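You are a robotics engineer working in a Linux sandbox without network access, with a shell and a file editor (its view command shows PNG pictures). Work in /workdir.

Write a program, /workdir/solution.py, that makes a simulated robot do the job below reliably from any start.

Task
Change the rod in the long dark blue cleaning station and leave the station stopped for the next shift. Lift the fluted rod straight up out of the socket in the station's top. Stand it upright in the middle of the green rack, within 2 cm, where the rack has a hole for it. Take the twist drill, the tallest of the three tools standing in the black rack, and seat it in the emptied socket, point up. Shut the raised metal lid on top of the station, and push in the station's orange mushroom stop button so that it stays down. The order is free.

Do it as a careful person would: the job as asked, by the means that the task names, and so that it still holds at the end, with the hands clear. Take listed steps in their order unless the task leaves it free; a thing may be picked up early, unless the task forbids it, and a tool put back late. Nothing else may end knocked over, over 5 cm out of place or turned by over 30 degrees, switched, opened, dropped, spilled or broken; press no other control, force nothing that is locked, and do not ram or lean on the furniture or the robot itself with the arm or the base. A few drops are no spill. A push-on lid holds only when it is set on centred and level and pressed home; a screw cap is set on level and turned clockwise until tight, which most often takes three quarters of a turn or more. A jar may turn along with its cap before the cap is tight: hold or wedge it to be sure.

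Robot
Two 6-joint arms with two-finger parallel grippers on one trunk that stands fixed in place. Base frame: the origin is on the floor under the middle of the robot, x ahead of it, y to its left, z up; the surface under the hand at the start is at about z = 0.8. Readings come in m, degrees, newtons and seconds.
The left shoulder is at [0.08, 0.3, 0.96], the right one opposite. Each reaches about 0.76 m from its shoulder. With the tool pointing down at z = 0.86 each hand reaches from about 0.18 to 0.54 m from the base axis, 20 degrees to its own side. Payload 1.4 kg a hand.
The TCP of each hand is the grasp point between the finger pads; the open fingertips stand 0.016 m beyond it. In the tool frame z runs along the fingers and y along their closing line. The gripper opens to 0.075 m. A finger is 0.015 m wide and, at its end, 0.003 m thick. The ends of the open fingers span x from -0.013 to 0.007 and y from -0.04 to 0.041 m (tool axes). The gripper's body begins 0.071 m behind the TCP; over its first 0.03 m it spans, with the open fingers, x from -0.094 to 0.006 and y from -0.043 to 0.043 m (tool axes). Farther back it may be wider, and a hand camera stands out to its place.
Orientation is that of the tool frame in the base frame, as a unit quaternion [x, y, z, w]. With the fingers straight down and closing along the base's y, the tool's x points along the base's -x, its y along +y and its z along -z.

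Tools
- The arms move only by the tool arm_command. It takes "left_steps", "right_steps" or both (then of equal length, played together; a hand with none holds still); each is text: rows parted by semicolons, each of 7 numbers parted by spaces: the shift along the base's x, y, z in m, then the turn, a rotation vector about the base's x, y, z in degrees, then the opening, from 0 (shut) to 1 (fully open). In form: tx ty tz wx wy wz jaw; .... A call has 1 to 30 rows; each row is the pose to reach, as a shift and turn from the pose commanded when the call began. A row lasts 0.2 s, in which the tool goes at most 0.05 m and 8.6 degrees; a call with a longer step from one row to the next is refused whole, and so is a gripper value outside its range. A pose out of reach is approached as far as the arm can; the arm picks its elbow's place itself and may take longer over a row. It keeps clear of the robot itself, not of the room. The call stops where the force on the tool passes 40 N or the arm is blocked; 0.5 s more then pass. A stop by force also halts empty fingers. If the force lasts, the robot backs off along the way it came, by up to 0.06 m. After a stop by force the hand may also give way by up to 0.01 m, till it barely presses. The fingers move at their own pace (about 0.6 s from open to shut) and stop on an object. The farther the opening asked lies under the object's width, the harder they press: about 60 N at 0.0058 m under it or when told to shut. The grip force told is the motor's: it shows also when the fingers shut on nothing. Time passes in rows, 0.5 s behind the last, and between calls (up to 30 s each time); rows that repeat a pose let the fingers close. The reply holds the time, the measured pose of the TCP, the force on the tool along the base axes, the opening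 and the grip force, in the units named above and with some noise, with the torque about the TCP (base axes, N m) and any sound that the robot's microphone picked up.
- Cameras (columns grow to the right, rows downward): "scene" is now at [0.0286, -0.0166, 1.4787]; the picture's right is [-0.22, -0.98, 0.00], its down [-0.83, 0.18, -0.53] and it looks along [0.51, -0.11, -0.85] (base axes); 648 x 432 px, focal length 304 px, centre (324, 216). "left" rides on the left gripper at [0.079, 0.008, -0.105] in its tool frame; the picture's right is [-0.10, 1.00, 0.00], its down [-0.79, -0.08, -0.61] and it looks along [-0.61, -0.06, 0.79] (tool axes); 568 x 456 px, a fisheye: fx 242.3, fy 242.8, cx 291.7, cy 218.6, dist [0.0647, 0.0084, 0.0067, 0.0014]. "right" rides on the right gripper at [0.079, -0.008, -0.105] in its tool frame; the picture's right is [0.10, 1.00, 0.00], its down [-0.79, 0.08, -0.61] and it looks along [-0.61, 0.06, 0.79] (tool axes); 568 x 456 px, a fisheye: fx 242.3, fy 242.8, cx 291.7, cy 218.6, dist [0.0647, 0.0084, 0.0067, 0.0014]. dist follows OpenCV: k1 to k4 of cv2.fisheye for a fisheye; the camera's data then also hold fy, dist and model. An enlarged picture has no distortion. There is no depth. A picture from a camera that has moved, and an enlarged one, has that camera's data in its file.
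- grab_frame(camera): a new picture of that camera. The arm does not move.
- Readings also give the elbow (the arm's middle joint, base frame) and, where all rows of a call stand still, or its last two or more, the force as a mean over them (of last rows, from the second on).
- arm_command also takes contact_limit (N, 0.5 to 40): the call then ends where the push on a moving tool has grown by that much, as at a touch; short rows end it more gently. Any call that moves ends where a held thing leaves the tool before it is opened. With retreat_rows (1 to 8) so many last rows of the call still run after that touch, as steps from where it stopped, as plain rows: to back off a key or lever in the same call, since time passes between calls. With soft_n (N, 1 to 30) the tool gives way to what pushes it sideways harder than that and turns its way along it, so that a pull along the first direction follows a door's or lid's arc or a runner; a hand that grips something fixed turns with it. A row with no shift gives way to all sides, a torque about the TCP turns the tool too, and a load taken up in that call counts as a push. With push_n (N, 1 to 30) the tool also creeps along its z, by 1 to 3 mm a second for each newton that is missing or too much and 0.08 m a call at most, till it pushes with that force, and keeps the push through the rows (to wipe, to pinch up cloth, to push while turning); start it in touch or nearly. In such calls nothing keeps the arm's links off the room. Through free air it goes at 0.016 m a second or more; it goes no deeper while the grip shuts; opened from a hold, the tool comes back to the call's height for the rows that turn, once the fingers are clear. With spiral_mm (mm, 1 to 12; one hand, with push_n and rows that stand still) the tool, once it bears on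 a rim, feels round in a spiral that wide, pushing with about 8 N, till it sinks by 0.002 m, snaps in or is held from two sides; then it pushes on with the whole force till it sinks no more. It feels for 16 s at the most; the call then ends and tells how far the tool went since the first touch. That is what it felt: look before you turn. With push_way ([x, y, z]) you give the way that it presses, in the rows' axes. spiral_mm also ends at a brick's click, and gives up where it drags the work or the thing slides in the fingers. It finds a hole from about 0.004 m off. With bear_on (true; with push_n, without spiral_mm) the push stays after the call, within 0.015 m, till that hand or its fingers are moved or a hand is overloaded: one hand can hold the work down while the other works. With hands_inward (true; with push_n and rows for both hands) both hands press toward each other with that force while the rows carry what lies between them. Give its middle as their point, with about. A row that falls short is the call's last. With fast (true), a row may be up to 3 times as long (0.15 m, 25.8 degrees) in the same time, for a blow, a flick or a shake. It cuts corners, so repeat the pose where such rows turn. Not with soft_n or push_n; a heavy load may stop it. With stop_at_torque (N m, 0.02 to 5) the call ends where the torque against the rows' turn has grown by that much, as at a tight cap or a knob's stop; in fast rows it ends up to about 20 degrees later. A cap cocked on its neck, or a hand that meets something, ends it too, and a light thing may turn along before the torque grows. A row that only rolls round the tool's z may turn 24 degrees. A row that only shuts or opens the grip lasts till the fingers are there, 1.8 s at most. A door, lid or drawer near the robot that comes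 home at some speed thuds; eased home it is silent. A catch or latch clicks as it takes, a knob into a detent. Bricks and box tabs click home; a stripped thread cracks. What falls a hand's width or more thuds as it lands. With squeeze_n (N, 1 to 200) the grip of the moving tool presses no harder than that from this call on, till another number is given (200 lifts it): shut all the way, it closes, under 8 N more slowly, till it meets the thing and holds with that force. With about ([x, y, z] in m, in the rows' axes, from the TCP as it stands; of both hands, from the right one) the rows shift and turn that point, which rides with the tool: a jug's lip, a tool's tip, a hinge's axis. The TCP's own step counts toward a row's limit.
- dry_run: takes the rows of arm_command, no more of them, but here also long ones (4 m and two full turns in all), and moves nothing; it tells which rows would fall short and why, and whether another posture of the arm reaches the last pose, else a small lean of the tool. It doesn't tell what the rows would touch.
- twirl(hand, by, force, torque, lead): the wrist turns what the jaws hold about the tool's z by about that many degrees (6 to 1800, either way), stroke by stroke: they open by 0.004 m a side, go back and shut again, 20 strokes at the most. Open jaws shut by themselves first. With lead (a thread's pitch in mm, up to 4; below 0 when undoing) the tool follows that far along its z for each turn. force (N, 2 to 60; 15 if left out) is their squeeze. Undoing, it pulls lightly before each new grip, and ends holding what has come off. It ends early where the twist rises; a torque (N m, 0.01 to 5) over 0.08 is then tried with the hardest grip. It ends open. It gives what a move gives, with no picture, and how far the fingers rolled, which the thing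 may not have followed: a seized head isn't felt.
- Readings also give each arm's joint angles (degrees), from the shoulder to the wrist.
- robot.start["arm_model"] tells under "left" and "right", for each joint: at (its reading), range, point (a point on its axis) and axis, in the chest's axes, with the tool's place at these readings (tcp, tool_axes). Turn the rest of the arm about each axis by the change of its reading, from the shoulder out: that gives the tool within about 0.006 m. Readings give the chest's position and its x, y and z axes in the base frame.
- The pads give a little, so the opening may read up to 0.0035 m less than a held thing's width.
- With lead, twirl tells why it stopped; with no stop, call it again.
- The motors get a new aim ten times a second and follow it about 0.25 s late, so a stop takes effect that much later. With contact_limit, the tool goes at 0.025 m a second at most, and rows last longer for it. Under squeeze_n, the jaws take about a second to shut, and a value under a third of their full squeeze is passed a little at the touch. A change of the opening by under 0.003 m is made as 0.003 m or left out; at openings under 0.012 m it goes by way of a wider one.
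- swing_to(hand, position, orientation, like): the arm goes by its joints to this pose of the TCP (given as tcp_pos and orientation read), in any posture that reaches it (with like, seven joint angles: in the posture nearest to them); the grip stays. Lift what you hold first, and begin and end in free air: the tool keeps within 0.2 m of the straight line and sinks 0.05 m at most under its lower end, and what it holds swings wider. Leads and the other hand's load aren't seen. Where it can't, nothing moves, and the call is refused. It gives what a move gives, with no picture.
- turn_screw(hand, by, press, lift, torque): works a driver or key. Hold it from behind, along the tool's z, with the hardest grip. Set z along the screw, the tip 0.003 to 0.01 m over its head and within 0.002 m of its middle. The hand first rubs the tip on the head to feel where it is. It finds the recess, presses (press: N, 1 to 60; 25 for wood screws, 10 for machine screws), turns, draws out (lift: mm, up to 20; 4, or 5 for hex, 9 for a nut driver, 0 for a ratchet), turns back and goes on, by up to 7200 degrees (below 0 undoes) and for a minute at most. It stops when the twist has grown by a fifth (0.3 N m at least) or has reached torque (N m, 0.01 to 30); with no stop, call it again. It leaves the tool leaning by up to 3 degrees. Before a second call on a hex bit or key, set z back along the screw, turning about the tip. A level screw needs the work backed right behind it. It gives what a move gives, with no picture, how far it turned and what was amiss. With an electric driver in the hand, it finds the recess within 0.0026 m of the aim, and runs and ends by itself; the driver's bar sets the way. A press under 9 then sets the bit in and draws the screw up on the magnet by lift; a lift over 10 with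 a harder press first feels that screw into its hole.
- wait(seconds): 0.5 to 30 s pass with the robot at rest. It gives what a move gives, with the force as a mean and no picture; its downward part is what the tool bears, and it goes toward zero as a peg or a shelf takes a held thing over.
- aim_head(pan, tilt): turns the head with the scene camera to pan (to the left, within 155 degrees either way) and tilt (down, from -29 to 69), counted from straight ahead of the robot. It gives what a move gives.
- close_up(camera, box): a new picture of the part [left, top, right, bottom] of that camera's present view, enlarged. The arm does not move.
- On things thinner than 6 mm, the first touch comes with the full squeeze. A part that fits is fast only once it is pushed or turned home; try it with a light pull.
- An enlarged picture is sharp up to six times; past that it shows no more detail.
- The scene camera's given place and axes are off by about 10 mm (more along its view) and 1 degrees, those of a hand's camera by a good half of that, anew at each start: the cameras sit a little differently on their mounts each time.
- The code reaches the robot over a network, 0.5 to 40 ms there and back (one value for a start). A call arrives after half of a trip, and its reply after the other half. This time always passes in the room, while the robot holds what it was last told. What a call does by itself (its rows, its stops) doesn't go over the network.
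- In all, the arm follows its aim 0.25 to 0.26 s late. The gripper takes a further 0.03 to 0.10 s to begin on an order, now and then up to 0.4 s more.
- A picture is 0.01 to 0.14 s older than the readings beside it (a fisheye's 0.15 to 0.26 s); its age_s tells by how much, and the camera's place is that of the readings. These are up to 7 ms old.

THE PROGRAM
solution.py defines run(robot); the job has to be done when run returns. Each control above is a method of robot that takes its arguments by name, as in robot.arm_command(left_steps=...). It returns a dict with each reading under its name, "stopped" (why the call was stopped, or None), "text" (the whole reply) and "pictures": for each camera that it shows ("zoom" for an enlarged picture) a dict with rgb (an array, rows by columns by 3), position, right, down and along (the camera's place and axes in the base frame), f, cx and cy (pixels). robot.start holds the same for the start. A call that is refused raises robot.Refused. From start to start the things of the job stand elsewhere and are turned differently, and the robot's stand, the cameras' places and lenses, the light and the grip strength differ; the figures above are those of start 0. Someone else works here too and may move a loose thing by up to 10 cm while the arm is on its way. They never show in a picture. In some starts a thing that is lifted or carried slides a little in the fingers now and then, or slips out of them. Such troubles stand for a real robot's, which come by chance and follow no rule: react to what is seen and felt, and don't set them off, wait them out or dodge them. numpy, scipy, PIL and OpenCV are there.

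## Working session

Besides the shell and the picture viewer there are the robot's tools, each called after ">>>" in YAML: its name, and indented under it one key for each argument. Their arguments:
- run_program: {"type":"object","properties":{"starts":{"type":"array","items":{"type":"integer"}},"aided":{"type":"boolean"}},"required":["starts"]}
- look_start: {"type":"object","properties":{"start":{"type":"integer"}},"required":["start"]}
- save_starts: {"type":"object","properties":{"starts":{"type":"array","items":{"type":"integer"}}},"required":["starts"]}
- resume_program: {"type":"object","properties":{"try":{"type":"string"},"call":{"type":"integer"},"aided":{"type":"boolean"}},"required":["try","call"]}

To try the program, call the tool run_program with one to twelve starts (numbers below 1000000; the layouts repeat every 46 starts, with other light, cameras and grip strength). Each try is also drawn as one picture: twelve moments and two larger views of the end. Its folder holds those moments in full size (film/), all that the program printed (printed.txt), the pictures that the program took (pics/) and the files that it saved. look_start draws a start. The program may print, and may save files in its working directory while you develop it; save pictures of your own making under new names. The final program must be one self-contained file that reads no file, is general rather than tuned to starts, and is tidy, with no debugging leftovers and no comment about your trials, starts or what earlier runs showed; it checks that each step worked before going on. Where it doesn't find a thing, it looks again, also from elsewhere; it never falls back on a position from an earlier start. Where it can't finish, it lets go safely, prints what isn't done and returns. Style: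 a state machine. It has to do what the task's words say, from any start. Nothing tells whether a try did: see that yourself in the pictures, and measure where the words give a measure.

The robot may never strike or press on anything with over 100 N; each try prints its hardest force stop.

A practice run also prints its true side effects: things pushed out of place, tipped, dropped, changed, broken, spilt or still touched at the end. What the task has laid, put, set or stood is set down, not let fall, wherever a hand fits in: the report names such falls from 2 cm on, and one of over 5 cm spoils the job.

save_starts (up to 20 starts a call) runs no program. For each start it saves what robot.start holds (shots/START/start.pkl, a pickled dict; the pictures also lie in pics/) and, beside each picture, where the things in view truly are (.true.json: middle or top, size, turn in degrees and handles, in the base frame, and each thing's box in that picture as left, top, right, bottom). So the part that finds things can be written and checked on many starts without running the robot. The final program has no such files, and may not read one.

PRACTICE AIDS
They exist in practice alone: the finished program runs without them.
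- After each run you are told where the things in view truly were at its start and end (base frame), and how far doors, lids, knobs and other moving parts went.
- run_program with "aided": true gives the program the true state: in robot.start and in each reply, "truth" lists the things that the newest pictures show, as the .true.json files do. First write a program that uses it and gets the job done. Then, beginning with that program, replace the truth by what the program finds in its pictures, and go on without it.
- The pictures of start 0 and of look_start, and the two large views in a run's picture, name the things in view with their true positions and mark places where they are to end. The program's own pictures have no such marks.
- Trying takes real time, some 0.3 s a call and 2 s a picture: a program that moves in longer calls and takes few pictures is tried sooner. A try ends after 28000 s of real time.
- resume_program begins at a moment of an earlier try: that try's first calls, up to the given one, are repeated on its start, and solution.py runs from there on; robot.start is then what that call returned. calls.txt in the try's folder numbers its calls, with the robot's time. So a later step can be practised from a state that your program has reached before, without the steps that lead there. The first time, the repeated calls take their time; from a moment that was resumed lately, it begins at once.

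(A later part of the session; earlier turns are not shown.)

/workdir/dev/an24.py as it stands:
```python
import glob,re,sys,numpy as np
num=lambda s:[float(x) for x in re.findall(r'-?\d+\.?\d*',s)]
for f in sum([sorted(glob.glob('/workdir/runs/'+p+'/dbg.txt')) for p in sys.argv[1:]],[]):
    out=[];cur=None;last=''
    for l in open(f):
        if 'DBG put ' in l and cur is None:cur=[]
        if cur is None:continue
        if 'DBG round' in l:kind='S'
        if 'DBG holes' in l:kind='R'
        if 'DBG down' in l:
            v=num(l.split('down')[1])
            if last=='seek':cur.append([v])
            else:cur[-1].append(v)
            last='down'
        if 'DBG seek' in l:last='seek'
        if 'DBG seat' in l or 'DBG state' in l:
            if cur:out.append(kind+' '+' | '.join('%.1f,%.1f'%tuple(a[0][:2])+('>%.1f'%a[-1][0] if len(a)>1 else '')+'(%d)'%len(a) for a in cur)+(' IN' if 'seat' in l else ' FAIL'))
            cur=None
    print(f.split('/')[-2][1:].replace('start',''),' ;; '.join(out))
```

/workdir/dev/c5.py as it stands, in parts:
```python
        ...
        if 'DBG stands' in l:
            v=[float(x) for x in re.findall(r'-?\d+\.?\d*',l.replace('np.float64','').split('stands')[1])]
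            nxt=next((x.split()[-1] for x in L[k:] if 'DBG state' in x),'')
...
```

>>> run_program:
  starts: [224,225,226,227,228,229,230,231,232,233,234,235]
  aided: true

```text
start 224: the program ran to its end; ended at 313 s after 227 calls; force stops 1, the hardest at 40 N; side effects: none; picture: runs/039_start224/film.png
truly, at the start (base frame, m): fluted ball-nose rod middle [0.742, 0.211, 0.906], turned 0.0 degrees; finished rod rack middle [0.389, 0.223, 0.817], turned -15.0 degrees; carbide drill middle [0.322, 0.031, 0.852], turned 141.0 degrees; station rod socket top [0.742, 0.211, 0.856], turned 0.0 degrees; demagnetiser lid middle [0.764, 0.16, 0.946], turned to 105.0 degrees (shut 0.0, open 105.0); station emergency stop middle [0.696, -0.187, 0.899], slid to 0.0 (shut 0.0, open 0.006); green rod tray middle [0.407, 0.37, 0.808], turned 0.0 degrees; short end mill middle [0.416, 0.176, 0.844], turned -15.0 degrees; carbide rod blank middle [0.535, -0.208, 0.809], turned -90.0 degrees; grey rod tray middle [0.535, -0.17, 0.808], turned 0.0 degrees; thick end mill middle [0.407, 0.498, 0.81], turned -90.0 degrees; red rod tray middle [0.407, 0.51, 0.808], turned 0.0 degrees; short end mill middle [0.284, 0.069, 0.844], turned 47.0 degrees; incoming rod rack middle [0.322, 0.05, 0.817], turned 0.0 degrees; short end mill middle [0.36, 0.031, 0.844], turned -125.0 degrees; gauge lifting lever middle [0.675, -0.61, 0.876], slid to -0.0 (shut 0.0, open 0.022)
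truly, at the end (base frame, m): fluted ball-nose rod middle [0.389, 0.224, 0.858], turned -6.0 degrees; finished rod rack middle [0.389, 0.223, 0.817], turned -15.0 degrees; carbide drill middle [0.743, 0.211, 0.901], turned 103.0 degrees; station rod socket top [0.742, 0.211, 0.856], turned 0.0 degrees; demagnetiser lid middle [0.764, 0.077, 0.874], turned to -0.0 degrees (shut 0.0, open 105.0); station emergency stop middle [0.696, -0.187, 0.893], slid to 0.006 (shut 0.0, open 0.006)
truly, parts that move: demagnetiser lid turns from 0 (shut) to 105 (open) degrees: 105 at the start, -0 to 105 on the way, -0 at the end; station emergency stop slides from 0 (shut) to 6 (open) mm: 0 at the start, 0 to 6 on the way, 6 at the end; gauge lifting lever slides from 0 (shut) to 22 (open) mm: -0 at the start, -0 to -0 on the way, -0 at the end; station power selector turns from 0 (shut) to 60 (open) degrees: 60 at the start, 60 to 60 on the way, 60 at the end; blow button slides from 0 (shut) to 4 (open) mm: -0 at the start, -0 to -0 on the way, -0 at the end; demag button slides from 0 (shut) to 4 (open) mm: -0 at the start, -0 to -0 on the way, -0 at the end; reset button slides from 0 (shut) to 4 (open) mm: -0 at the start, -0 to -0 on the way, -0 at the end; stop button slides from 0 (shut) to 4 (open) mm: -0 at the start, -0 to -0 on the way, -0 at the end

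start 225: the program ran to its end; ended at 323 s after 234 calls; force stops 0; side effects: none; picture: runs/039_start225/film.png
truly, at the start (base frame, m): fluted ball-nose rod middle [0.742, 0.061, 0.906], turned 0.0 degrees; finished rod rack middle [0.317, 0.081, 0.817], turned -177.0 degrees; carbide drill middle [0.264, -0.119, 0.852], turned 141.0 degrees; station rod socket top [0.742, 0.061, 0.856], turned 0.0 degrees; demagnetiser lid middle [0.764, 0.01, 0.946], turned to 105.0 degrees (shut 0.0, open 105.0); station emergency stop middle [0.696, -0.337, 0.899], slid to 0.0 (shut 0.0, open 0.006); thick end mill middle [0.349, 0.348, 0.81], turned -90.0 degrees; red rod tray middle [0.349, 0.36, 0.808], turned 0.0 degrees; green rod tray middle [0.349, 0.22, 0.808], turned 0.0 degrees; grey rod tray middle [0.535, -0.32, 0.808], turned 0.0 degrees; carbide rod blank middle [0.535, -0.358, 0.809], turned -90.0 degrees; short end mill middle [0.302, -0.119, 0.844], turned -125.0 degrees; short end mill middle [0.277, 0.117, 0.844], turned -177.0 degrees; incoming rod rack middle [0.264, -0.1, 0.817], turned 0.0 degrees; short end mill middle [0.226, -0.081, 0.844], turned 47.0 degrees
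truly, at the end (base frame, m): fluted ball-nose rod middle [0.317, 0.081, 0.858], turned -49.0 degrees; finished rod rack middle [0.317, 0.081, 0.817], turned -177.0 degrees; carbide drill middle [0.743, 0.061, 0.901], turned -168.0 degrees; station rod socket top [0.742, 0.061, 0.856], turned 0.0 degrees; demagnetiser lid middle [0.764, -0.073, 0.874], turned to -0.0 degrees (shut 0.0, open 105.0); station emergency stop middle [0.696, -0.337, 0.893], slid to 0.006 (shut 0.0, open 0.006)
truly, parts that move: demagnetiser lid turns from 0 (shut) to 105 (open) degrees: 105 at the start, -0 to 105 on the way, -0 at the end; station emergency stop slides from 0 (shut) to 6 (open) mm: 0 at the start, 0 to 6 on the way, 6 at the end; station power selector turns from 0 (shut) to 60 (open) degrees: 60 at the start, 60 to 60 on the way, 60 at the end; gauge lifting lever slides from 0 (shut) to 22 (open) mm: -0 at the start, -0 to -0 on the way, -0 at the end; stop button slides from 0 (shut) to 4 (open) mm: -0 at the start, -0 to -0 on the way, -0 at the end; blow button slides from 0 (shut) to 4 (open) mm: -0 at the start, -0 to -0 on the way, -0 at the end; demag button slides from 0 (shut) to 4 (open) mm: -0 at the start, -0 to -0 on the way, -0 at the end; reset button slides from 0 (shut) to 4 (open) mm: -0 at the start, -0 to -0 on the way, -0 at the end

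start 226: the program ran to its end; ended at 270 s after 193 calls; force stops 0; side effects: none; picture: runs/039_start226/film.png
truly, at the start (base frame, m): fluted ball-nose rod middle [0.742, -0.139, 0.906], turned 0.0 degrees; finished rod rack middle [0.258, -0.105, 0.817], turned 61.0 degrees; carbide drill middle [0.347, -0.319, 0.852], turned 141.0 degrees; station rod socket top [0.742, -0.139, 0.856], turned 0.0 degrees; demagnetiser lid middle [0.764, -0.19, 0.946], turned to 105.0 degrees (shut 0.0, open 105.0); station emergency stop middle [0.696, -0.537, 0.899], slid to 0.0 (shut 0.0, open 0.006); short end mill middle [0.385, -0.319, 0.844], turned -125.0 degrees; incoming rod rack middle [0.347, -0.3, 0.817], turned 0.0 degrees; short end mill middle [0.309, -0.281, 0.844], turned 47.0 degrees; red rod tray middle [0.432, 0.16, 0.808], turned 0.0 degrees; thick end mill middle [0.432, 0.148, 0.81], turned -90.0 degrees; short end mill middle [0.31, -0.09, 0.844], turned 61.0 degrees; grey rod tray middle [0.535, -0.52, 0.808], turned 0.0 degrees; green rod tray middle [0.432, 0.02, 0.808], turned 0.0 degrees; carbide rod blank middle [0.535, -0.558, 0.809], turned -90.0 degrees; stop button middle [0.757, -0.511, 0.882], slid to -0.0 (shut 0.0, open 0.004)
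truly, at the end (base frame, m): fluted ball-nose rod middle [0.257, -0.105, 0.858], turned 72.0 degrees; finished rod rack middle [0.258, -0.105, 0.817], turned 61.0 degrees; carbide drill middle [0.742, -0.139, 0.901], turned 118.0 degrees; station rod socket top [0.742, -0.139, 0.856], turned 0.0 degrees; demagnetiser lid middle [0.764, -0.273, 0.874], turned to -0.0 degrees (shut 0.0, open 105.0); station emergency stop middle [0.696, -0.537, 0.893], slid to 0.006 (shut 0.0, open 0.006)
truly, parts that move: demagnetiser lid turns from 0 (shut) to 105 (open) degrees: 105 at the start, -0 to 105 on the way, -0 at the end; station emergency stop slides from 0 (shut) to 6 (open) mm: 0 at the start, 0 to 6 on the way, 6 at the end; stop button slides from 0 (shut) to 4 (open) mm: -0 at the start, -0 to -0 on the way, -0 at the end; station power selector turns from 0 (shut) to 60 (open) degrees: 60 at the start, 60 to 60 on the way, 60 at the end; blow button slides from 0 (shut) to 4 (open) mm: -0 at the start, -0 to -0 on the way, -0 at the end; reset button slides from 0 (shut) to 4 (open) mm: -0 at the start, -0 to -0 on the way, -0 at the end; demag button slides from 0 (shut) to 4 (open) mm: -0 at the start, -0 to -0 on the way, -0 at the end; gauge lifting lever slides from 0 (shut) to 22 (open) mm: -0 at the start, -0 to -0 on the way, -0 at the end

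start 227: the program ran to its end; ended at 284 s after 198 calls; force stops 0; side effects: none; picture: runs/039_start227/film.png
truly, at the start (base frame, m): fluted ball-nose rod middle [0.742, 0.061, 0.906], turned 0.0 degrees; finished rod rack middle [0.376, 0.107, 0.817], turned 28.0 degrees; carbide drill middle [0.45, -0.163, 0.852], turned 141.0 degrees; station rod socket top [0.742, 0.061, 0.856], turned 0.0 degrees; demagnetiser lid middle [0.764, 0.01, 0.946], turned to 105.0 degrees (shut 0.0, open 105.0); station emergency stop middle [0.696, -0.337, 0.899], slid to 0.0 (shut 0.0, open 0.006); thick end mill middle [0.535, 0.304, 0.81], turned -90.0 degrees; grey rod tray middle [0.535, -0.32, 0.808], turned 0.0 degrees; red rod tray middle [0.535, 0.316, 0.808], turned 0.0 degrees; carbide rod blank middle [0.535, -0.358, 0.809], turned -90.0 degrees; short end mill middle [0.488, -0.163, 0.844], turned -125.0 degrees; incoming rod rack middle [0.45, -0.144, 0.817], turned 0.0 degrees; short end mill middle [0.412, -0.125, 0.844], turned 47.0 degrees; green rod tray middle [0.535, 0.176, 0.808], turned 0.0 degrees; short end mill middle [0.427, 0.091, 0.844], turned 28.0 degrees
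truly, at the end (base frame, m): fluted ball-nose rod middle [0.375, 0.107, 0.858], turned -23.0 degrees; finished rod rack middle [0.376, 0.107, 0.817], turned 28.0 degrees; carbide drill middle [0.742, 0.061, 0.901], turned -142.0 degrees; station rod socket top [0.742, 0.061, 0.856], turned 0.0 degrees; demagnetiser lid middle [0.764, -0.073, 0.874], turned to -0.0 degrees (shut 0.0, open 105.0); station emergency stop middle [0.696, -0.337, 0.893], slid to 0.006 (shut 0.0, open 0.006)
truly, parts that move: demagnetiser lid turns from 0 (shut) to 105 (open) degrees: 105 at the start, -0 to 105 on the way, -0 at the end; station emergency stop slides from 0 (shut) to 6 (open) mm: 0 at the start, 0 to 6 on the way, 6 at the end; station power selector turns from 0 (shut) to 60 (open) degrees: 60 at the start, 60 to 60 on the way, 60 at the end; gauge lifting lever slides from 0 (shut) to 22 (open) mm: -0 at the start, -0 to -0 on the way, -0 at the end; blow button slides from 0 (shut) to 4 (open) mm: -0 at the start, -0 to -0 on the way, -0 at the end; stop button slides from 0 (shut) to 4 (open) mm: -0 at the start, -0 to -0 on the way, -0 at the end; demag button slides from 0 (shut) to 4 (open) mm: -0 at the start, -0 to -0 on the way, -0 at the end; reset button slides from 0 (shut) to 4 (open) mm: -0 at the start, -0 to -0 on the way, -0 at the end

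start 228: the program ran to its end; ended at 327 s after 235 calls; force stops 0; side effects: none; picture: runs/039_start228/film.png
truly, at the start (base frame, m): fluted ball-nose rod middle [0.742, 0.311, 0.906], turned 0.0 degrees; finished rod rack middle [0.438, 0.323, 0.817], turned -115.0 degrees; carbide drill middle [0.376, 0.131, 0.852], turned 141.0 degrees; station rod socket top [0.742, 0.311, 0.856], turned 0.0 degrees; demagnetiser lid middle [0.764, 0.26, 0.946], turned to 105.0 degrees (shut 0.0, open 105.0); station emergency stop middle [0.696, -0.087, 0.899], slid to 0.0 (shut 0.0, open 0.006); short end mill middle [0.388, 0.305, 0.844], turned -115.0 degrees; short end mill middle [0.338, 0.169, 0.844], turned 47.0 degrees; incoming rod rack middle [0.376, 0.15, 0.817], turned 0.0 degrees; short end mill middle [0.414, 0.131, 0.844], turned -125.0 degrees; green rod tray middle [0.461, 0.47, 0.808], turned 0.0 degrees; carbide rod blank middle [0.535, -0.108, 0.809], turned -90.0 degrees; grey rod tray middle [0.535, -0.07, 0.808], turned 0.0 degrees; thick end mill middle [0.461, 0.598, 0.81], turned -90.0 degrees; red rod tray middle [0.461, 0.61, 0.808], turned 0.0 degrees; tube cap middle [0.5, -0.615, 0.901], turned 0.0 degrees
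truly, at the end (base frame, m): fluted ball-nose rod middle [0.438, 0.323, 0.858], turned -73.0 degrees; finished rod rack middle [0.438, 0.323, 0.817], turned -115.0 degrees; carbide drill middle [0.742, 0.311, 0.901], turned 94.0 degrees; station rod socket top [0.742, 0.311, 0.856], turned 0.0 degrees; demagnetiser lid middle [0.764, 0.177, 0.874], turned to -0.0 degrees (shut 0.0, open 105.0); station emergency stop middle [0.696, -0.087, 0.893], slid to 0.006 (shut 0.0, open 0.006)
truly, parts that move: demagnetiser lid turns from 0 (shut) to 105 (open) degrees: 105 at the start, -0 to 105 on the way, -0 at the end; station emergency stop slides from 0 (shut) to 6 (open) mm: 0 at the start, 0 to 6 on the way, 6 at the end; gauge lifting lever slides from 0 (shut) to 22 (open) mm: -0 at the start, -0 to -0 on the way, -0 at the end; blow button slides from 0 (shut) to 4 (open) mm: -0 at the start, -0 to -0 on the way, -0 at the end; station power selector turns from 0 (shut) to 60 (open) degrees: 60 at the start, 60 to 60 on the way, 60 at the end; stop button slides from 0 (shut) to 4 (open) mm: -0 at the start, -0 to -0 on the way, -0 at the end; demag button slides from 0 (shut) to 4 (open) mm: -0 at the start, -0 to -0 on the way, -0 at the end; reset button slides from 0 (shut) to 4 (open) mm: -0 at the start, -0 to -0 on the way, -0 at the end

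start 229: the program ran to its end; ended at 329 s after 233 calls; force stops 0; side effects: none; picture: runs/039_start229/film.png
truly, at the start (base frame, m): fluted ball-nose rod middle [0.742, 0.161, 0.906], turned 0.0 degrees; finished rod rack middle [0.341, 0.157, 0.817], turned 76.0 degrees; carbide drill middle [0.45, -0.089, 0.852], turned 141.0 degrees; station rod socket top [0.742, 0.161, 0.856], turned 0.0 degrees; demagnetiser lid middle [0.764, 0.11, 0.946], turned to 105.0 degrees (shut 0.0, open 105.0); station emergency stop middle [0.696, -0.237, 0.899], slid to 0.0 (shut 0.0, open 0.006); short end mill middle [0.387, 0.184, 0.844], turned 76.0 degrees; carbide rod blank middle [0.535, -0.258, 0.809], turned -90.0 degrees; green rod tray middle [0.535, 0.25, 0.808], turned 0.0 degrees; thick end mill middle [0.535, 0.378, 0.81], turned -90.0 degrees; grey rod tray middle [0.535, -0.22, 0.808], turned 0.0 degrees; red rod tray middle [0.535, 0.39, 0.808], turned 0.0 degrees; short end mill middle [0.488, -0.089, 0.844], turned -125.0 degrees; incoming rod rack middle [0.45, -0.07, 0.817], turned 0.0 degrees; short end mill middle [0.412, -0.051, 0.844], turned 47.0 degrees
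truly, at the end (base frame, m): fluted ball-nose rod middle [0.344, 0.154, 0.858], turned -34.0 degrees; finished rod rack middle [0.345, 0.154, 0.817], turned 76.0 degrees; carbide drill middle [0.742, 0.161, 0.901], turned -130.0 degrees; station rod socket top [0.742, 0.161, 0.856], turned 0.0 degrees; demagnetiser lid middle [0.764, 0.027, 0.874], turned to -0.0 degrees (shut 0.0, open 105.0); station emergency stop middle [0.696, -0.237, 0.893], slid to 0.006 (shut 0.0, open 0.006)
truly, parts that move: demagnetiser lid turns from 0 (shut) to 105 (open) degrees: 105 at the start, -0 to 105 on the way, -0 at the end; station emergency stop slides from 0 (shut) to 6 (open) mm: 0 at the start, 0 to 6 on the way, 6 at the end; station power selector turns from 0 (shut) to 60 (open) degrees: 60 at the start, 60 to 60 on the way, 60 at the end; gauge lifting lever slides from 0 (shut) to 22 (open) mm: -0 at the start, -0 to -0 on the way, -0 at the end; blow button slides from 0 (shut) to 4 (open) mm: -0 at the start, -0 to -0 on the way, -0 at the end; demag button slides from 0 (shut) to 4 (open) mm: -0 at the start, -0 to -0 on the way, -0 at the end; reset button slides from 0 (shut) to 4 (open) mm: -0 at the start, -0 to -0 on the way, -0 at the end; stop button slides from 0 (shut) to 4 (open) mm: -0 at the start, -0 to -0 on the way, -0 at the end

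start 230: the program ran to its end; ended at 300 s after 197 calls; force stops 0; side effects: none; picture: runs/039_start230/film.png
truly, at the start (base frame, m): fluted ball-nose rod middle [0.742, 0.061, 0.906], turned 0.0 degrees; finished rod rack middle [0.242, 0.174, 0.817], turned -6.0 degrees; carbide drill middle [0.337, -0.119, 0.852], turned 141.0 degrees; station rod socket top [0.742, 0.061, 0.856], turned 0.0 degrees; demagnetiser lid middle [0.764, 0.01, 0.946], turned to 105.0 degrees (shut 0.0, open 105.0); station emergency stop middle [0.696, -0.337, 0.899], slid to 0.0 (shut 0.0, open 0.006); thick end mill middle [0.422, 0.348, 0.81], turned -90.0 degrees; red rod tray middle [0.422, 0.36, 0.808], turned 0.0 degrees; green rod tray middle [0.422, 0.22, 0.808], turned 0.0 degrees; grey rod tray middle [0.535, -0.32, 0.808], turned 0.0 degrees; carbide rod blank middle [0.535, -0.358, 0.809], turned -90.0 degrees; short end mill middle [0.375, -0.119, 0.844], turned -125.0 degrees; short end mill middle [0.276, 0.133, 0.844], turned -6.0 degrees; incoming rod rack middle [0.337, -0.1, 0.817], turned 0.0 degrees; short end mill middle [0.299, -0.081, 0.844], turned 47.0 degrees
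truly, at the end (base frame, m): fluted ball-nose rod middle [0.242, 0.174, 0.858], turned -64.0 degrees; finished rod rack middle [0.242, 0.173, 0.817], turned -5.0 degrees; carbide drill middle [0.742, 0.061, 0.901], turned -169.0 degrees; station rod socket top [0.742, 0.061, 0.856], turned 0.0 degrees; demagnetiser lid middle [0.764, -0.073, 0.874], turned to -0.0 degrees (shut 0.0, open 105.0); station emergency stop middle [0.696, -0.337, 0.893], slid to 0.006 (shut 0.0, open 0.006)
truly, parts that move: demagnetiser lid turns from 0 (shut) to 105 (open) degrees: 105 at the start, -0 to 105 on the way, -0 at the end; station emergency stop slides from 0 (shut) to 6 (open) mm: 0 at the start, 0 to 6 on the way, 6 at the end; station power selector turns from 0 (shut) to 60 (open) degrees: 60 at the start, 60 to 60 on the way, 60 at the end; gauge lifting lever slides from 0 (shut) to 22 (open) mm: -0 at the start, -0 to -0 on the way, -0 at the end; blow button slides from 0 (shut) to 4 (open) mm: -0 at the start, -0 to -0 on the way, -0 at the end; stop button slides from 0 (shut) to 4 (open) mm: -0 at the start, -0 to -0 on the way, -0 at the end; demag button slides from 0 (shut) to 4 (open) mm: -0 at the start, -0 to -0 on the way, -0 at the end; reset button slides from 0 (shut) to 4 (open) mm: -0 at the start, -0 to -0 on the way, -0 at the end

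start 231: the program ran to its end; ended at 346 s after 235 calls; force stops 0; side effects: none; picture: runs/039_start231/film.png
truly, at the start (base frame, m): fluted ball-nose rod middle [0.742, 0.061, 0.906], turned 0.0 degrees; finished rod rack middle [0.28, 0.128, 0.817], turned 49.0 degrees; carbide drill middle [0.366, -0.119, 0.852], turned 141.0 degrees; station rod socket top [0.742, 0.061, 0.856], turned 0.0 degrees; demagnetiser lid middle [0.764, 0.01, 0.946], turned to 105.0 degrees (shut 0.0, open 105.0); station emergency stop middle [0.696, -0.337, 0.899], slid to 0.0 (shut 0.0, open 0.006); thick end mill middle [0.451, 0.348, 0.81], turned -90.0 degrees; red rod tray middle [0.451, 0.36, 0.808], turned 0.0 degrees; green rod tray middle [0.451, 0.22, 0.808], turned 0.0 degrees; grey rod tray middle [0.535, -0.32, 0.808], turned 0.0 degrees; carbide rod blank middle [0.535, -0.358, 0.809], turned -90.0 degrees; short end mill middle [0.404, -0.119, 0.844], turned -125.0 degrees; short end mill middle [0.334, 0.131, 0.844], turned 49.0 degrees; incoming rod rack middle [0.366, -0.1, 0.817], turned 0.0 degrees; short end mill middle [0.328, -0.081, 0.844], turned 47.0 degrees
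truly, at the end (base frame, m): fluted ball-nose rod middle [0.279, 0.129, 0.858], turned -60.0 degrees; finished rod rack middle [0.28, 0.129, 0.817], turned 49.0 degrees; carbide drill middle [0.743, 0.061, 0.901], turned -165.0 degrees; station rod socket top [0.742, 0.061, 0.856], turned 0.0 degrees; demagnetiser lid middle [0.764, -0.073, 0.874], turned to -0.0 degrees (shut 0.0, open 105.0); station emergency stop middle [0.696, -0.337, 0.893], slid to 0.006 (shut 0.0, open 0.006)
truly, parts that move: demagnetiser lid turns from 0 (shut) to 105 (open) degrees: 105 at the start, -0 to 105 on the way, -0 at the end; station emergency stop slides from 0 (shut) to 6 (open) mm: 0 at the start, 0 to 6 on the way, 6 at the end; station power selector turns from 0 (shut) to 60 (open) degrees: 60 at the start, 60 to 60 on the way, 60 at the end; gauge lifting lever slides from 0 (shut) to 22 (open) mm: -0 at the start, -0 to -0 on the way, -0 at the end; blow button slides from 0 (shut) to 4 (open) mm: -0 at the start, -0 to -0 on the way, -0 at the end; stop button slides from 0 (shut) to 4 (open) mm: -0 at the start, -0 to -0 on the way, -0 at the end; demag button slides from 0 (shut) to 4 (open) mm: -0 at the start, -0 to -0 on the way, -0 at the end; reset button slides from 0 (shut) to 4 (open) mm: -0 at the start, -0 to -0 on the way, -0 at the end
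take_piece: the left arm was stopped: stopped in row 5 (left hand): the held thing left the tool; the commanded pose is now the measured one

start 232: the program ran to its end; ended at 568 s after 430 calls; force stops 0; side effects: none; picture: runs/039_start232/film.png
truly, at the start (base frame, m): fluted ball-nose rod middle [0.742, 0.061, 0.906], turned 0.0 degrees; finished rod rack middle [0.308, 0.12, 0.817], turned 165.0 degrees; carbide drill middle [0.408, -0.119, 0.852], turned 141.0 degrees; station rod socket top [0.742, 0.061, 0.856], turned 0.0 degrees; demagnetiser lid middle [0.764, 0.01, 0.946], turned to 105.0 degrees (shut 0.0, open 105.0); station emergency stop middle [0.696, -0.337, 0.899], slid to 0.0 (shut 0.0, open 0.006); thick end mill middle [0.493, 0.348, 0.81], turned -90.0 degrees; red rod tray middle [0.493, 0.36, 0.808], turned 0.0 degrees; green rod tray middle [0.493, 0.22, 0.808], turned 0.0 degrees; grey rod tray middle [0.535, -0.32, 0.808], turned 0.0 degrees; carbide rod blank middle [0.535, -0.358, 0.809], turned -90.0 degrees; short end mill middle [0.281, 0.167, 0.844], turned 165.0 degrees; short end mill middle [0.446, -0.119, 0.844], turned -125.0 degrees; incoming rod rack middle [0.408, -0.1, 0.817], turned 0.0 degrees; short end mill middle [0.37, -0.081, 0.844], turned 47.0 degrees
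truly, at the end (base frame, m): fluted ball-nose rod middle [0.308, 0.119, 0.858], turned -88.0 degrees; finished rod rack middle [0.308, 0.12, 0.817], turned 165.0 degrees; carbide drill middle [0.742, 0.061, 0.901], turned -118.0 degrees; station rod socket top [0.742, 0.061, 0.856], turned 0.0 degrees; demagnetiser lid middle [0.764, -0.073, 0.874], turned to -0.0 degrees (shut 0.0, open 105.0); station emergency stop middle [0.696, -0.337, 0.893], slid to 0.006 (shut 0.0, open 0.006)
truly, parts that move: demagnetiser lid turns from 0 (shut) to 105 (open) degrees: 105 at the start, -0 to 105 on the way, -0 at the end; station emergency stop slides from 0 (shut) to 6 (open) mm: 0 at the start, 0 to 6 on the way, 6 at the end; station power selector turns from 0 (shut) to 60 (open) degrees: 60 at the start, 60 to 60 on the way, 60 at the end; gauge lifting lever slides from 0 (shut) to 22 (open) mm: -0 at the start, -0 to -0 on the way, -0 at the end; blow button slides from 0 (shut) to 4 (open) mm: -0 at the start, -0 to -0 on the way, -0 at the end; stop button slides from 0 (shut) to 4 (open) mm: -0 at the start, -0 to -0 on the way, -0 at the end; demag button slides from 0 (shut) to 4 (open) mm: -0 at the start, -0 to -0 on the way, -0 at the end; reset button slides from 0 (shut) to 4 (open) mm: -0 at the start, -0 to -0 on the way, -0 at the end
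set_piece: the rod does not go down in the green rack
set_piece: the rod does not go down in the green rack

start 233: the program ran to its end; ended at 411 s after 318 calls; force stops 1, the hardest at 40 N; side effects: none; picture: runs/039_start233/film.png
truly, at the start (base frame, m): fluted ball-nose rod middle [0.742, 0.061, 0.906], turned 0.0 degrees; finished rod rack middle [0.291, 0.109, 0.817], turned 98.0 degrees; carbide drill middle [0.358, -0.119, 0.852], turned 141.0 degrees; station rod socket top [0.742, 0.061, 0.856], turned 0.0 degrees; demagnetiser lid middle [0.764, 0.01, 0.946], turned to 105.0 degrees (shut 0.0, open 105.0); station emergency stop middle [0.696, -0.337, 0.899], slid to 0.0 (shut 0.0, open 0.006); thick end mill middle [0.443, 0.348, 0.81], turned -90.0 degrees; red rod tray middle [0.443, 0.36, 0.808], turned 0.0 degrees; green rod tray middle [0.443, 0.22, 0.808], turned 0.0 degrees; grey rod tray middle [0.535, -0.32, 0.808], turned 0.0 degrees; carbide rod blank middle [0.535, -0.358, 0.809], turned -90.0 degrees; short end mill middle [0.323, 0.152, 0.844], turned 98.0 degrees; short end mill middle [0.396, -0.119, 0.844], turned -125.0 degrees; incoming rod rack middle [0.358, -0.1, 0.817], turned 0.0 degrees; short end mill middle [0.32, -0.081, 0.844], turned 47.0 degrees
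truly, at the end (base frame, m): fluted ball-nose rod middle [0.291, 0.109, 0.858], turned -50.0 degrees; finished rod rack middle [0.291, 0.109, 0.817], turned 98.0 degrees; carbide drill middle [0.742, 0.061, 0.901], turned -116.0 degrees; station rod socket top [0.742, 0.061, 0.856], turned 0.0 degrees; demagnetiser lid middle [0.764, -0.073, 0.874], turned to -0.0 degrees (shut 0.0, open 105.0); station emergency stop middle [0.696, -0.337, 0.893], slid to 0.006 (shut 0.0, open 0.006)
truly, parts that move: demagnetiser lid turns from 0 (shut) to 105 (open) degrees: 105 at the start, -0 to 105 on the way, -0 at the end; station emergency stop slides from 0 (shut) to 6 (open) mm: 0 at the start, 0 to 6 on the way, 6 at the end; station power selector turns from 0 (shut) to 60 (open) degrees: 60 at the start, 60 to 60 on the way, 60 at the end; gauge lifting lever slides from 0 (shut) to 22 (open) mm: -0 at the start, -0 to -0 on the way, -0 at the end; blow button slides from 0 (shut) to 4 (open) mm: -0 at the start, -0 to -0 on the way, -0 at the end; stop button slides from 0 (shut) to 4 (open) mm: -0 at the start, -0 to -0 on the way, -0 at the end; demag button slides from 0 (shut) to 4 (open) mm: -0 at the start, -0 to -0 on the way, -0 at the end; reset button slides from 0 (shut) to 4 (open) mm: -0 at the start, -0 to -0 on the way, -0 at the end
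set_piece: the hole of the green rack was not found

start 234: the program ran to its end; ended at 290 s after 212 calls; force stops 1, the hardest at 40 N; side effects: none; picture: runs/039_start234/film.png
truly, at the start (base frame, m): fluted ball-nose rod middle [0.742, 0.261, 0.906], turned 0.0 degrees; finished rod rack middle [0.4, 0.257, 0.817], turned 96.0 degrees; carbide drill middle [0.371, 0.081, 0.852], turned 141.0 degrees; station rod socket top [0.742, 0.261, 0.856], turned 0.0 degrees; demagnetiser lid middle [0.764, 0.21, 0.946], turned to 105.0 degrees (shut 0.0, open 105.0); station emergency stop middle [0.696, -0.137, 0.899], slid to 0.0 (shut 0.0, open 0.006); short end mill middle [0.434, 0.299, 0.844], turned 96.0 degrees; green rod tray middle [0.456, 0.42, 0.808], turned 0.0 degrees; short end mill middle [0.333, 0.119, 0.844], turned 47.0 degrees; carbide rod blank middle [0.535, -0.158, 0.809], turned -90.0 degrees; incoming rod rack middle [0.371, 0.1, 0.817], turned 0.0 degrees; short end mill middle [0.409, 0.081, 0.844], turned -125.0 degrees; grey rod tray middle [0.535, -0.12, 0.808], turned 0.0 degrees; thick end mill middle [0.456, 0.548, 0.81], turned -90.0 degrees; red rod tray middle [0.456, 0.56, 0.808], turned 0.0 degrees; gauge lifting lever middle [0.675, -0.56, 0.876], slid to -0.0 (shut 0.0, open 0.022)
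truly, at the end (base frame, m): fluted ball-nose rod middle [0.4, 0.258, 0.858], turned -5.0 degrees; finished rod rack middle [0.4, 0.257, 0.817], turned 96.0 degrees; carbide drill middle [0.743, 0.261, 0.901], turned 95.0 degrees; station rod socket top [0.742, 0.261, 0.856], turned 0.0 degrees; demagnetiser lid middle [0.764, 0.127, 0.874], turned to -0.0 degrees (shut 0.0, open 105.0); station emergency stop middle [0.696, -0.137, 0.893], slid to 0.006 (shut 0.0, open 0.006)
truly, parts that move: demagnetiser lid turns from 0 (shut) to 105 (open) degrees: 105 at the start, -0 to 105 on the way, -0 at the end; station emergency stop slides from 0 (shut) to 6 (open) mm: 0 at the start, 0 to 6 on the way, 6 at the end; gauge lifting lever slides from 0 (shut) to 22 (open) mm: -0 at the start, -0 to -0 on the way, -0 at the end; station power selector turns from 0 (shut) to 60 (open) degrees: 60 at the start, 60 to 60 on the way, 60 at the end; blow button slides from 0 (shut) to 4 (open) mm: -0 at the start, -0 to -0 on the way, -0 at the end; demag button slides from 0 (shut) to 4 (open) mm: -0 at the start, -0 to -0 on the way, -0 at the end; reset button slides from 0 (shut) to 4 (open) mm: -0 at the start, -0 to -0 on the way, -0 at the end; stop button slides from 0 (shut) to 4 (open) mm: -0 at the start, -0 to -0 on the way, -0 at the end

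start 235: the program ran to its end; ended at 361 s after 282 calls; force stops 0; side effects: none; picture: runs/039_start235/film.png
truly, at the start (base frame, m): fluted ball-nose rod middle [0.742, 0.461, 0.906], turned 0.0 degrees; finished rod rack middle [0.339, 0.482, 0.817], turned -78.0 degrees; carbide drill middle [0.45, 0.245, 0.852], turned 141.0 degrees; station rod socket top [0.742, 0.461, 0.856], turned 0.0 degrees; demagnetiser lid middle [0.764, 0.41, 0.946], turned to 105.0 degrees (shut 0.0, open 105.0); station emergency stop middle [0.696, 0.063, 0.899], slid to 0.0 (shut 0.0, open 0.006); tube cap middle [0.5, -0.465, 0.901], turned 0.0 degrees; packing tube middle [0.5, -0.465, 0.85], turned 0.0 degrees; short end mill middle [0.31, 0.437, 0.844], turned -78.0 degrees; tube cap middle [0.55, -0.465, 0.901], turned 0.0 degrees; packing tube middle [0.55, -0.465, 0.85], turned 0.0 degrees; tube stand middle [0.55, -0.465, 0.82], turned 0.0 degrees; tube cap middle [0.6, -0.465, 0.901], turned 0.0 degrees; packing tube middle [0.6, -0.465, 0.85], turned 0.0 degrees; gauge lifting lever middle [0.675, -0.36, 0.876], slid to -0.0 (shut 0.0, open 0.022); green rod tray middle [0.535, 0.584, 0.808], turned 0.0 degrees
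truly, at the end (base frame, m): fluted ball-nose rod middle [0.338, 0.482, 0.858], turned -34.0 degrees; finished rod rack middle [0.339, 0.482, 0.817], turned -78.0 degrees; carbide drill middle [0.742, 0.461, 0.901], turned 116.0 degrees; station rod socket top [0.742, 0.461, 0.856], turned 0.0 degrees; demagnetiser lid middle [0.764, 0.327, 0.874], turned to -0.0 degrees (shut 0.0, open 105.0); station emergency stop middle [0.696, 0.063, 0.893], slid to 0.006 (shut 0.0, open 0.006); short end mill middle [0.31, 0.437, 0.844], turned -78.0 degrees
truly, parts that move: demagnetiser lid turns from 0 (shut) to 105 (open) degrees: 105 at the start, -0 to 105 on the way, -0 at the end; station emergency stop slides from 0 (shut) to 6 (open) mm: 0 at the start, 0 to 6 on the way, 6 at the end; gauge lifting lever slides from 0 (shut) to 22 (open) mm: -0 at the start, -0 to -0 on the way, -0 at the end; station power selector turns from 0 (shut) to 60 (open) degrees: 60 at the start, 60 to 60 on the way, 60 at the end; stop button slides from 0 (shut) to 4 (open) mm: -0 at the start, -0 to -0 on the way, -0 at the end; blow button slides from 0 (shut) to 4 (open) mm: -0 at the start, -0 to -0 on the way, -0 at the end; reset button slides from 0 (shut) to 4 (open) mm: -0 at the start, -0 to -0 on the way, -0 at the end; demag button slides from 0 (shut) to 4 (open) mm: -0 at the start, -0 to -0 on the way, -0 at the end
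```

```bash
cd /workdir/dev; python3 an24.py '039*' | cut -c1-420; awk '$1>=88 && $1<=215' ../runs/039_start232/dbg.txt | grep -vE "foot|holes" | sed 's/np.float64//g; s/DBG //' | cut -c1-80 | tr '\n' ';' | cut -c1-3500
```

```text
39_224 R -0.5,-0.7>-0.7(2) IN ;; S 0.3,0.2>5.6(4) | -0.8,1.0>0.3(3) | -2.1,0.6>-1.7(3) IN
39_225 R -0.8,1.3>-0.7(2) IN ;; S 0.4,1.4>4.4(2) | -0.8,0.7>0.7(2) | -2.4,-0.7>3.7(3) | 1.5,0.1>-0.1(2) IN
39_226 R -0.6,0.2>-0.1(2) IN ;; S 0.7,0.2>-0.1(2) IN
39_227 R -0.8,0.4>-1.2(2) IN ;; S -0.8,-0.4>1.2(2) IN
39_228 R -0.7,0.7>2.7(3) | -1.2,0.8>2.7(3) | -1.6,1.0>2.8(3) | 0.4,0.3(1) IN ;; S -0.6,0.8>-0.8(2) IN
39_229 R -0.1,-0.3>1.7(4) | 1.1,1.8>3.5(2) | -1.3,0.2>-1.4(2) IN ;; S -0.6,1.4>1.5(2) | 0.4,1.1>3.9(3) | -2.4,0.6>-0.2(2) IN
39_230 R -0.7,0.4>1.1(2) IN ;; S 0.1,0.3>0.5(2) IN
39_231 R 0.2,0.7>2.9(3) IN ;; S -0.6,0.7>0.2(2) IN
39_232 R -0.0,0.2>1.0(2) IN ;; R 0.1,0.1>1.3(2) IN ;; S -1.1,0.3>1.0(2) IN ;; R -0.1,-1.1>1.7(4) | -0.7,-0.3>1.0(4) | -1.6,1.4>2.4(2) | 1.1,-1.0>4.3(4) | -1.9,0.8>0.5(2) | 2.4,3.0(1) | -0.3,-0.5(1) IN ;; S -1.0,1.1>0.8(2) IN
39_233 R -1.4,-0.1>4.3(3) | -1.6,-0.1>2.9(3) | -1.7,1.2>0.6(2) | -1.2,-1.6>4.7(3) | -3.6,1.2>1.4(3) | 0.5,0.4>6.0(3) | -2.2,0.3>3.1(3) | -1.7,-0.5>2.9(3) FAIL ;; R -1.2,0.8>0.6(2) IN ;; S 0.7,0.2>1.1(2) IN
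39_234 R -0.7,-0.2>0.5(2) IN ;; S -0.6,-0.1>-0.5(2) IN
39_235 R 0.2,1.7>2.7(2) | -0.3,1.0>2.8(2) | -1.5,0.5>3.7(3) | 0.5,1.1>4.0(2) | -1.9,0.8>2.3(3) | 1.2,0.8>4.9(3) | -1.0,-0.1>2.0(2) | 0.1,-0.1>0.2(2) IN ;; S -0.3,0.4>-0.3(2) IN
89 round 0.01255 0.62 [ 0.4  2.9 -0.4];90 pick [ 0.3  0.7 -3.3] [ 1.7 -0.3];91 pick [-1.  -0.4  1.8] [ 1.8 -0.1];92 held 0.0082 [60.4  0.1 22.9] [-0.929  0.002 -0.371];93 lift [  1.3   0.1 -16.1];94 lift [ 1.3  0.4 -5.7];95 lift [0.8 0.  7.1];96 state set_piece;99 sighted green rack [2. 1. 1.];100 put 5.5 72;107 slid [];110 slid [((2.49), [-0.1, 0.1, 0.1])];113 slid [((2.68), [-0.1, 0.1, -0.3])];113 seek [0.6 3. ] 12.0 [ 0.5 -1. ];115 seek [0.1 0. ] 4.9 [ 0.5 -0.8];117 down [-0.   0.2 -0.3];119 down [ 1.   1.2 -5.5];120 seat [ 0.4  1.1 -8.2];121 seat [ 0.5  1.2 -9. ];122 seat [  0.8   1.3 -11.3];123 seat [  0.5   1.2 -11.4];124 pushed [  0.6   1.3 -11.4];125 set_piece: the rod does not go down in the green rack;130 state set_piece;134 sighted green rack [ 5. -1. -0.];135 put 4.3 72;142 slid [((1.9), [2.5, -0.6, -0.7])];147 slid [((2.63), [-2.3, 0.2, 0.8])];150 slid [((2.95), [-0.0, 0.1, -0.2])];150 seek [-1.6  4. ] 11.9 [ 1.4 -1.7];152 seek [1.  0.8] 4.3 [ 0.8 -1. ];154 seek [ 0.8 -2.2] 6.9 [ 0.5 -0.2];156 seek [ 1.5 -0.2] 5.1 [ 0.1 -0.8];158 seek [ 0.  -0.9] 3.5 [ 0.5 -0.7];160 down [ 0.1  0.1 -0.7];162 down [ 1.3  0.6 -4.9];163 seat [ 0.8  0.8 -5.6];164 seat [ 0.8  0.8 -5.6];165 seat [ 0.5  0.7 -5.2];166 pushed [ 0.5  0.7 -5.3];167 set_piece: the rod does not go down in the green rack;170 state put_back;173 round 0.01255 0.31 [ 5.  -4.  -3.7];173 round 0.01255 0.28 [ 2.  -3.1 -0.9];173 round 0.01255 1.0 [ 29.5 -20.5 -31.2];174 round 0.01255 0.15 [ 16.5 -10.4 -12.5];177 round 0.01255 1.0 [0.2 1.3 0.6];177 round 0.01255 0.36 [ 50.7 -26.3 -28.7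];177 round 0.01255 0.39 [ 37.3 -20.8 -18.7];178 round 0.01255 0.97 [ 2.2  0.9 -0.2];179 put 2.2 0;185 slid [((2.88), [0.7, -0.1, 0.1])];189 round 0.01255 0.9 [ 1.6 -0.6  0.3];190 slid [((2.62), [-1.0, 0.5, 0.8])];192 round 0.01255 0.9 [1.3 0.8 0.5];193 slid [((2.73), [0.8, -0.2, -0.5])];193 seek [-0.3  2.2] 16.2 [-1.5  0.1];195 round 0.01255 0.72 [-0.6  0.2 -0.5];195 seek [-0.6  0.3] 4.7 [-0.5  0. ];197 round 0.01255 0.65 [ 0.6 -0.2  0.1];197 down [-1.1  0.3 -0.7];199 round 0.01255 0.64 [-0.1 -0.3  0.6];199 down [ 1.   0.  -8.2];200 seat [  0.5   0.2 -16.8];201 pushed [ -0.4   0.  -19.9];205 state find_piece;207 round 0.01255 0.85 [-2.2  1.3  2.7];207 round 0.01255 0.33 [-22.4  27.3  17.9];207 round 0.01255 0.5 [ 42.3 -25.9 -18.7];208 round 0.01255 0.86 [ 3.  -2.6 -0.8];209 stands [0.92 0.99] 0.58;209 state take_piece;210 plan [-0.4  0.6  3.4  3.7  4.3  2.8  4.1  2.5  3.8  2.3  3.5  2. ] 0;215 round 0.01255 0.85 [ 0.8 -2.9  1. ];
```

```bash
cd /workdir; ls; ls dev; wc -l src/*.py; cat dev/build.py; cat solution.py | head -50
```

```text
__pycache__
dev
kin.py
kin2.py
mont.py
old
pics
runs
shots
solution.py
src
start0
tab.py
tab2.py
__pycache__
an1.py
an10.py
an11.py
an12.py
an13.py
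an14.py
an15.py
an16.py
an17.py
an18.py
an19.py
an2.py
an20.py
an21.py
an22.py
an23.py
an24.py
an3.py
an30.py
an4.py
an5.py
an6.py
an7.py
an8.py
an9.py
b1.py
b2.py
b3.py
b4.py
b5.py
b6.py
b7.py
bars.pkl
base.py
build.py
c1.py
c2.py
c3.py
c4.py
c5.py
c6.py
c7.py
c8.py
c9.py
ed.py
feas.py
feet.pkl
feet.py
fit1.py
foot2.py
foot3.py
foot4.py
h1.py
h2.py
harness.py
held.pkl
held.py
hk.py
inject_drop.py
moves.pkl
pv.py
rep.py
short.sh
show.sh
slides.py
slips.py
stands0.pkl
stands1.pkl
stops.py
t1.py
t2.py
t3.py
t4.py
t5.py
t6.py
t7.py
tips.pkl
tips.py
tips2.py
tools.pkl
tools.py
tools2.py
tools3.py
vis.py
walk.py
wrapper.py
  227 src/p1_core.py
  505 src/p2_vision.py
  261 src/p3_arm.py
  161 src/p4_plan.py
  748 src/p5_job.py
 1902 total
# builds the clean self-contained solution.py
import ast,sys
from harness import source
src=source();lines=src.split('\n');drop=set()
for n in ast.walk(ast.parse(src)):
    if isinstance(n,ast.Expr) and isinstance(n.value,ast.Call) and getattr(n.value.func,'id','')=='print' and n.value.args and isinstance(n.value.args[0],ast.Constant) and str(n.value.args[0].value).startswith('DBG'):
        drop|=set(range(n.lineno-1,n.end_lineno))
out='\n'.join(l for i,l in enumerate(lines) if i not in drop)
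compile(out,'solution.py','exec');assert 'DBG' not in out
open('/workdir/solution.py','w').write(out);print(len(out.split('\n')),'lines, longest',max(map(len,out.split('\n'))))
import sys; sys.path.insert(0,'/workdir/dev')
from harness import *
import traceback, builtins
P=module()
def run(robot):
    robot=Logger(robot);out=open('dbg.txt','w');src=source()
    extra=open('/workdir/dev/inject.py').read() if os.path.exists('/workdir/dev/inject.py') else ''
    exec(extra,P.__dict__);open('prog.py','w').write(src+'\n\n'+extra)
    def pr(*a):
        builtins.print(len(robot.log),*a,file=out,flush=True)
        if not str(a[0]).startswith('DBG'):builtins.print(*a)
    P.print=pr
    try: P.run(robot)
    except Exception as e: traceback.print_exc(file=out);out.flush();print('EXC',repr(e))
    finally: robot.save()
```

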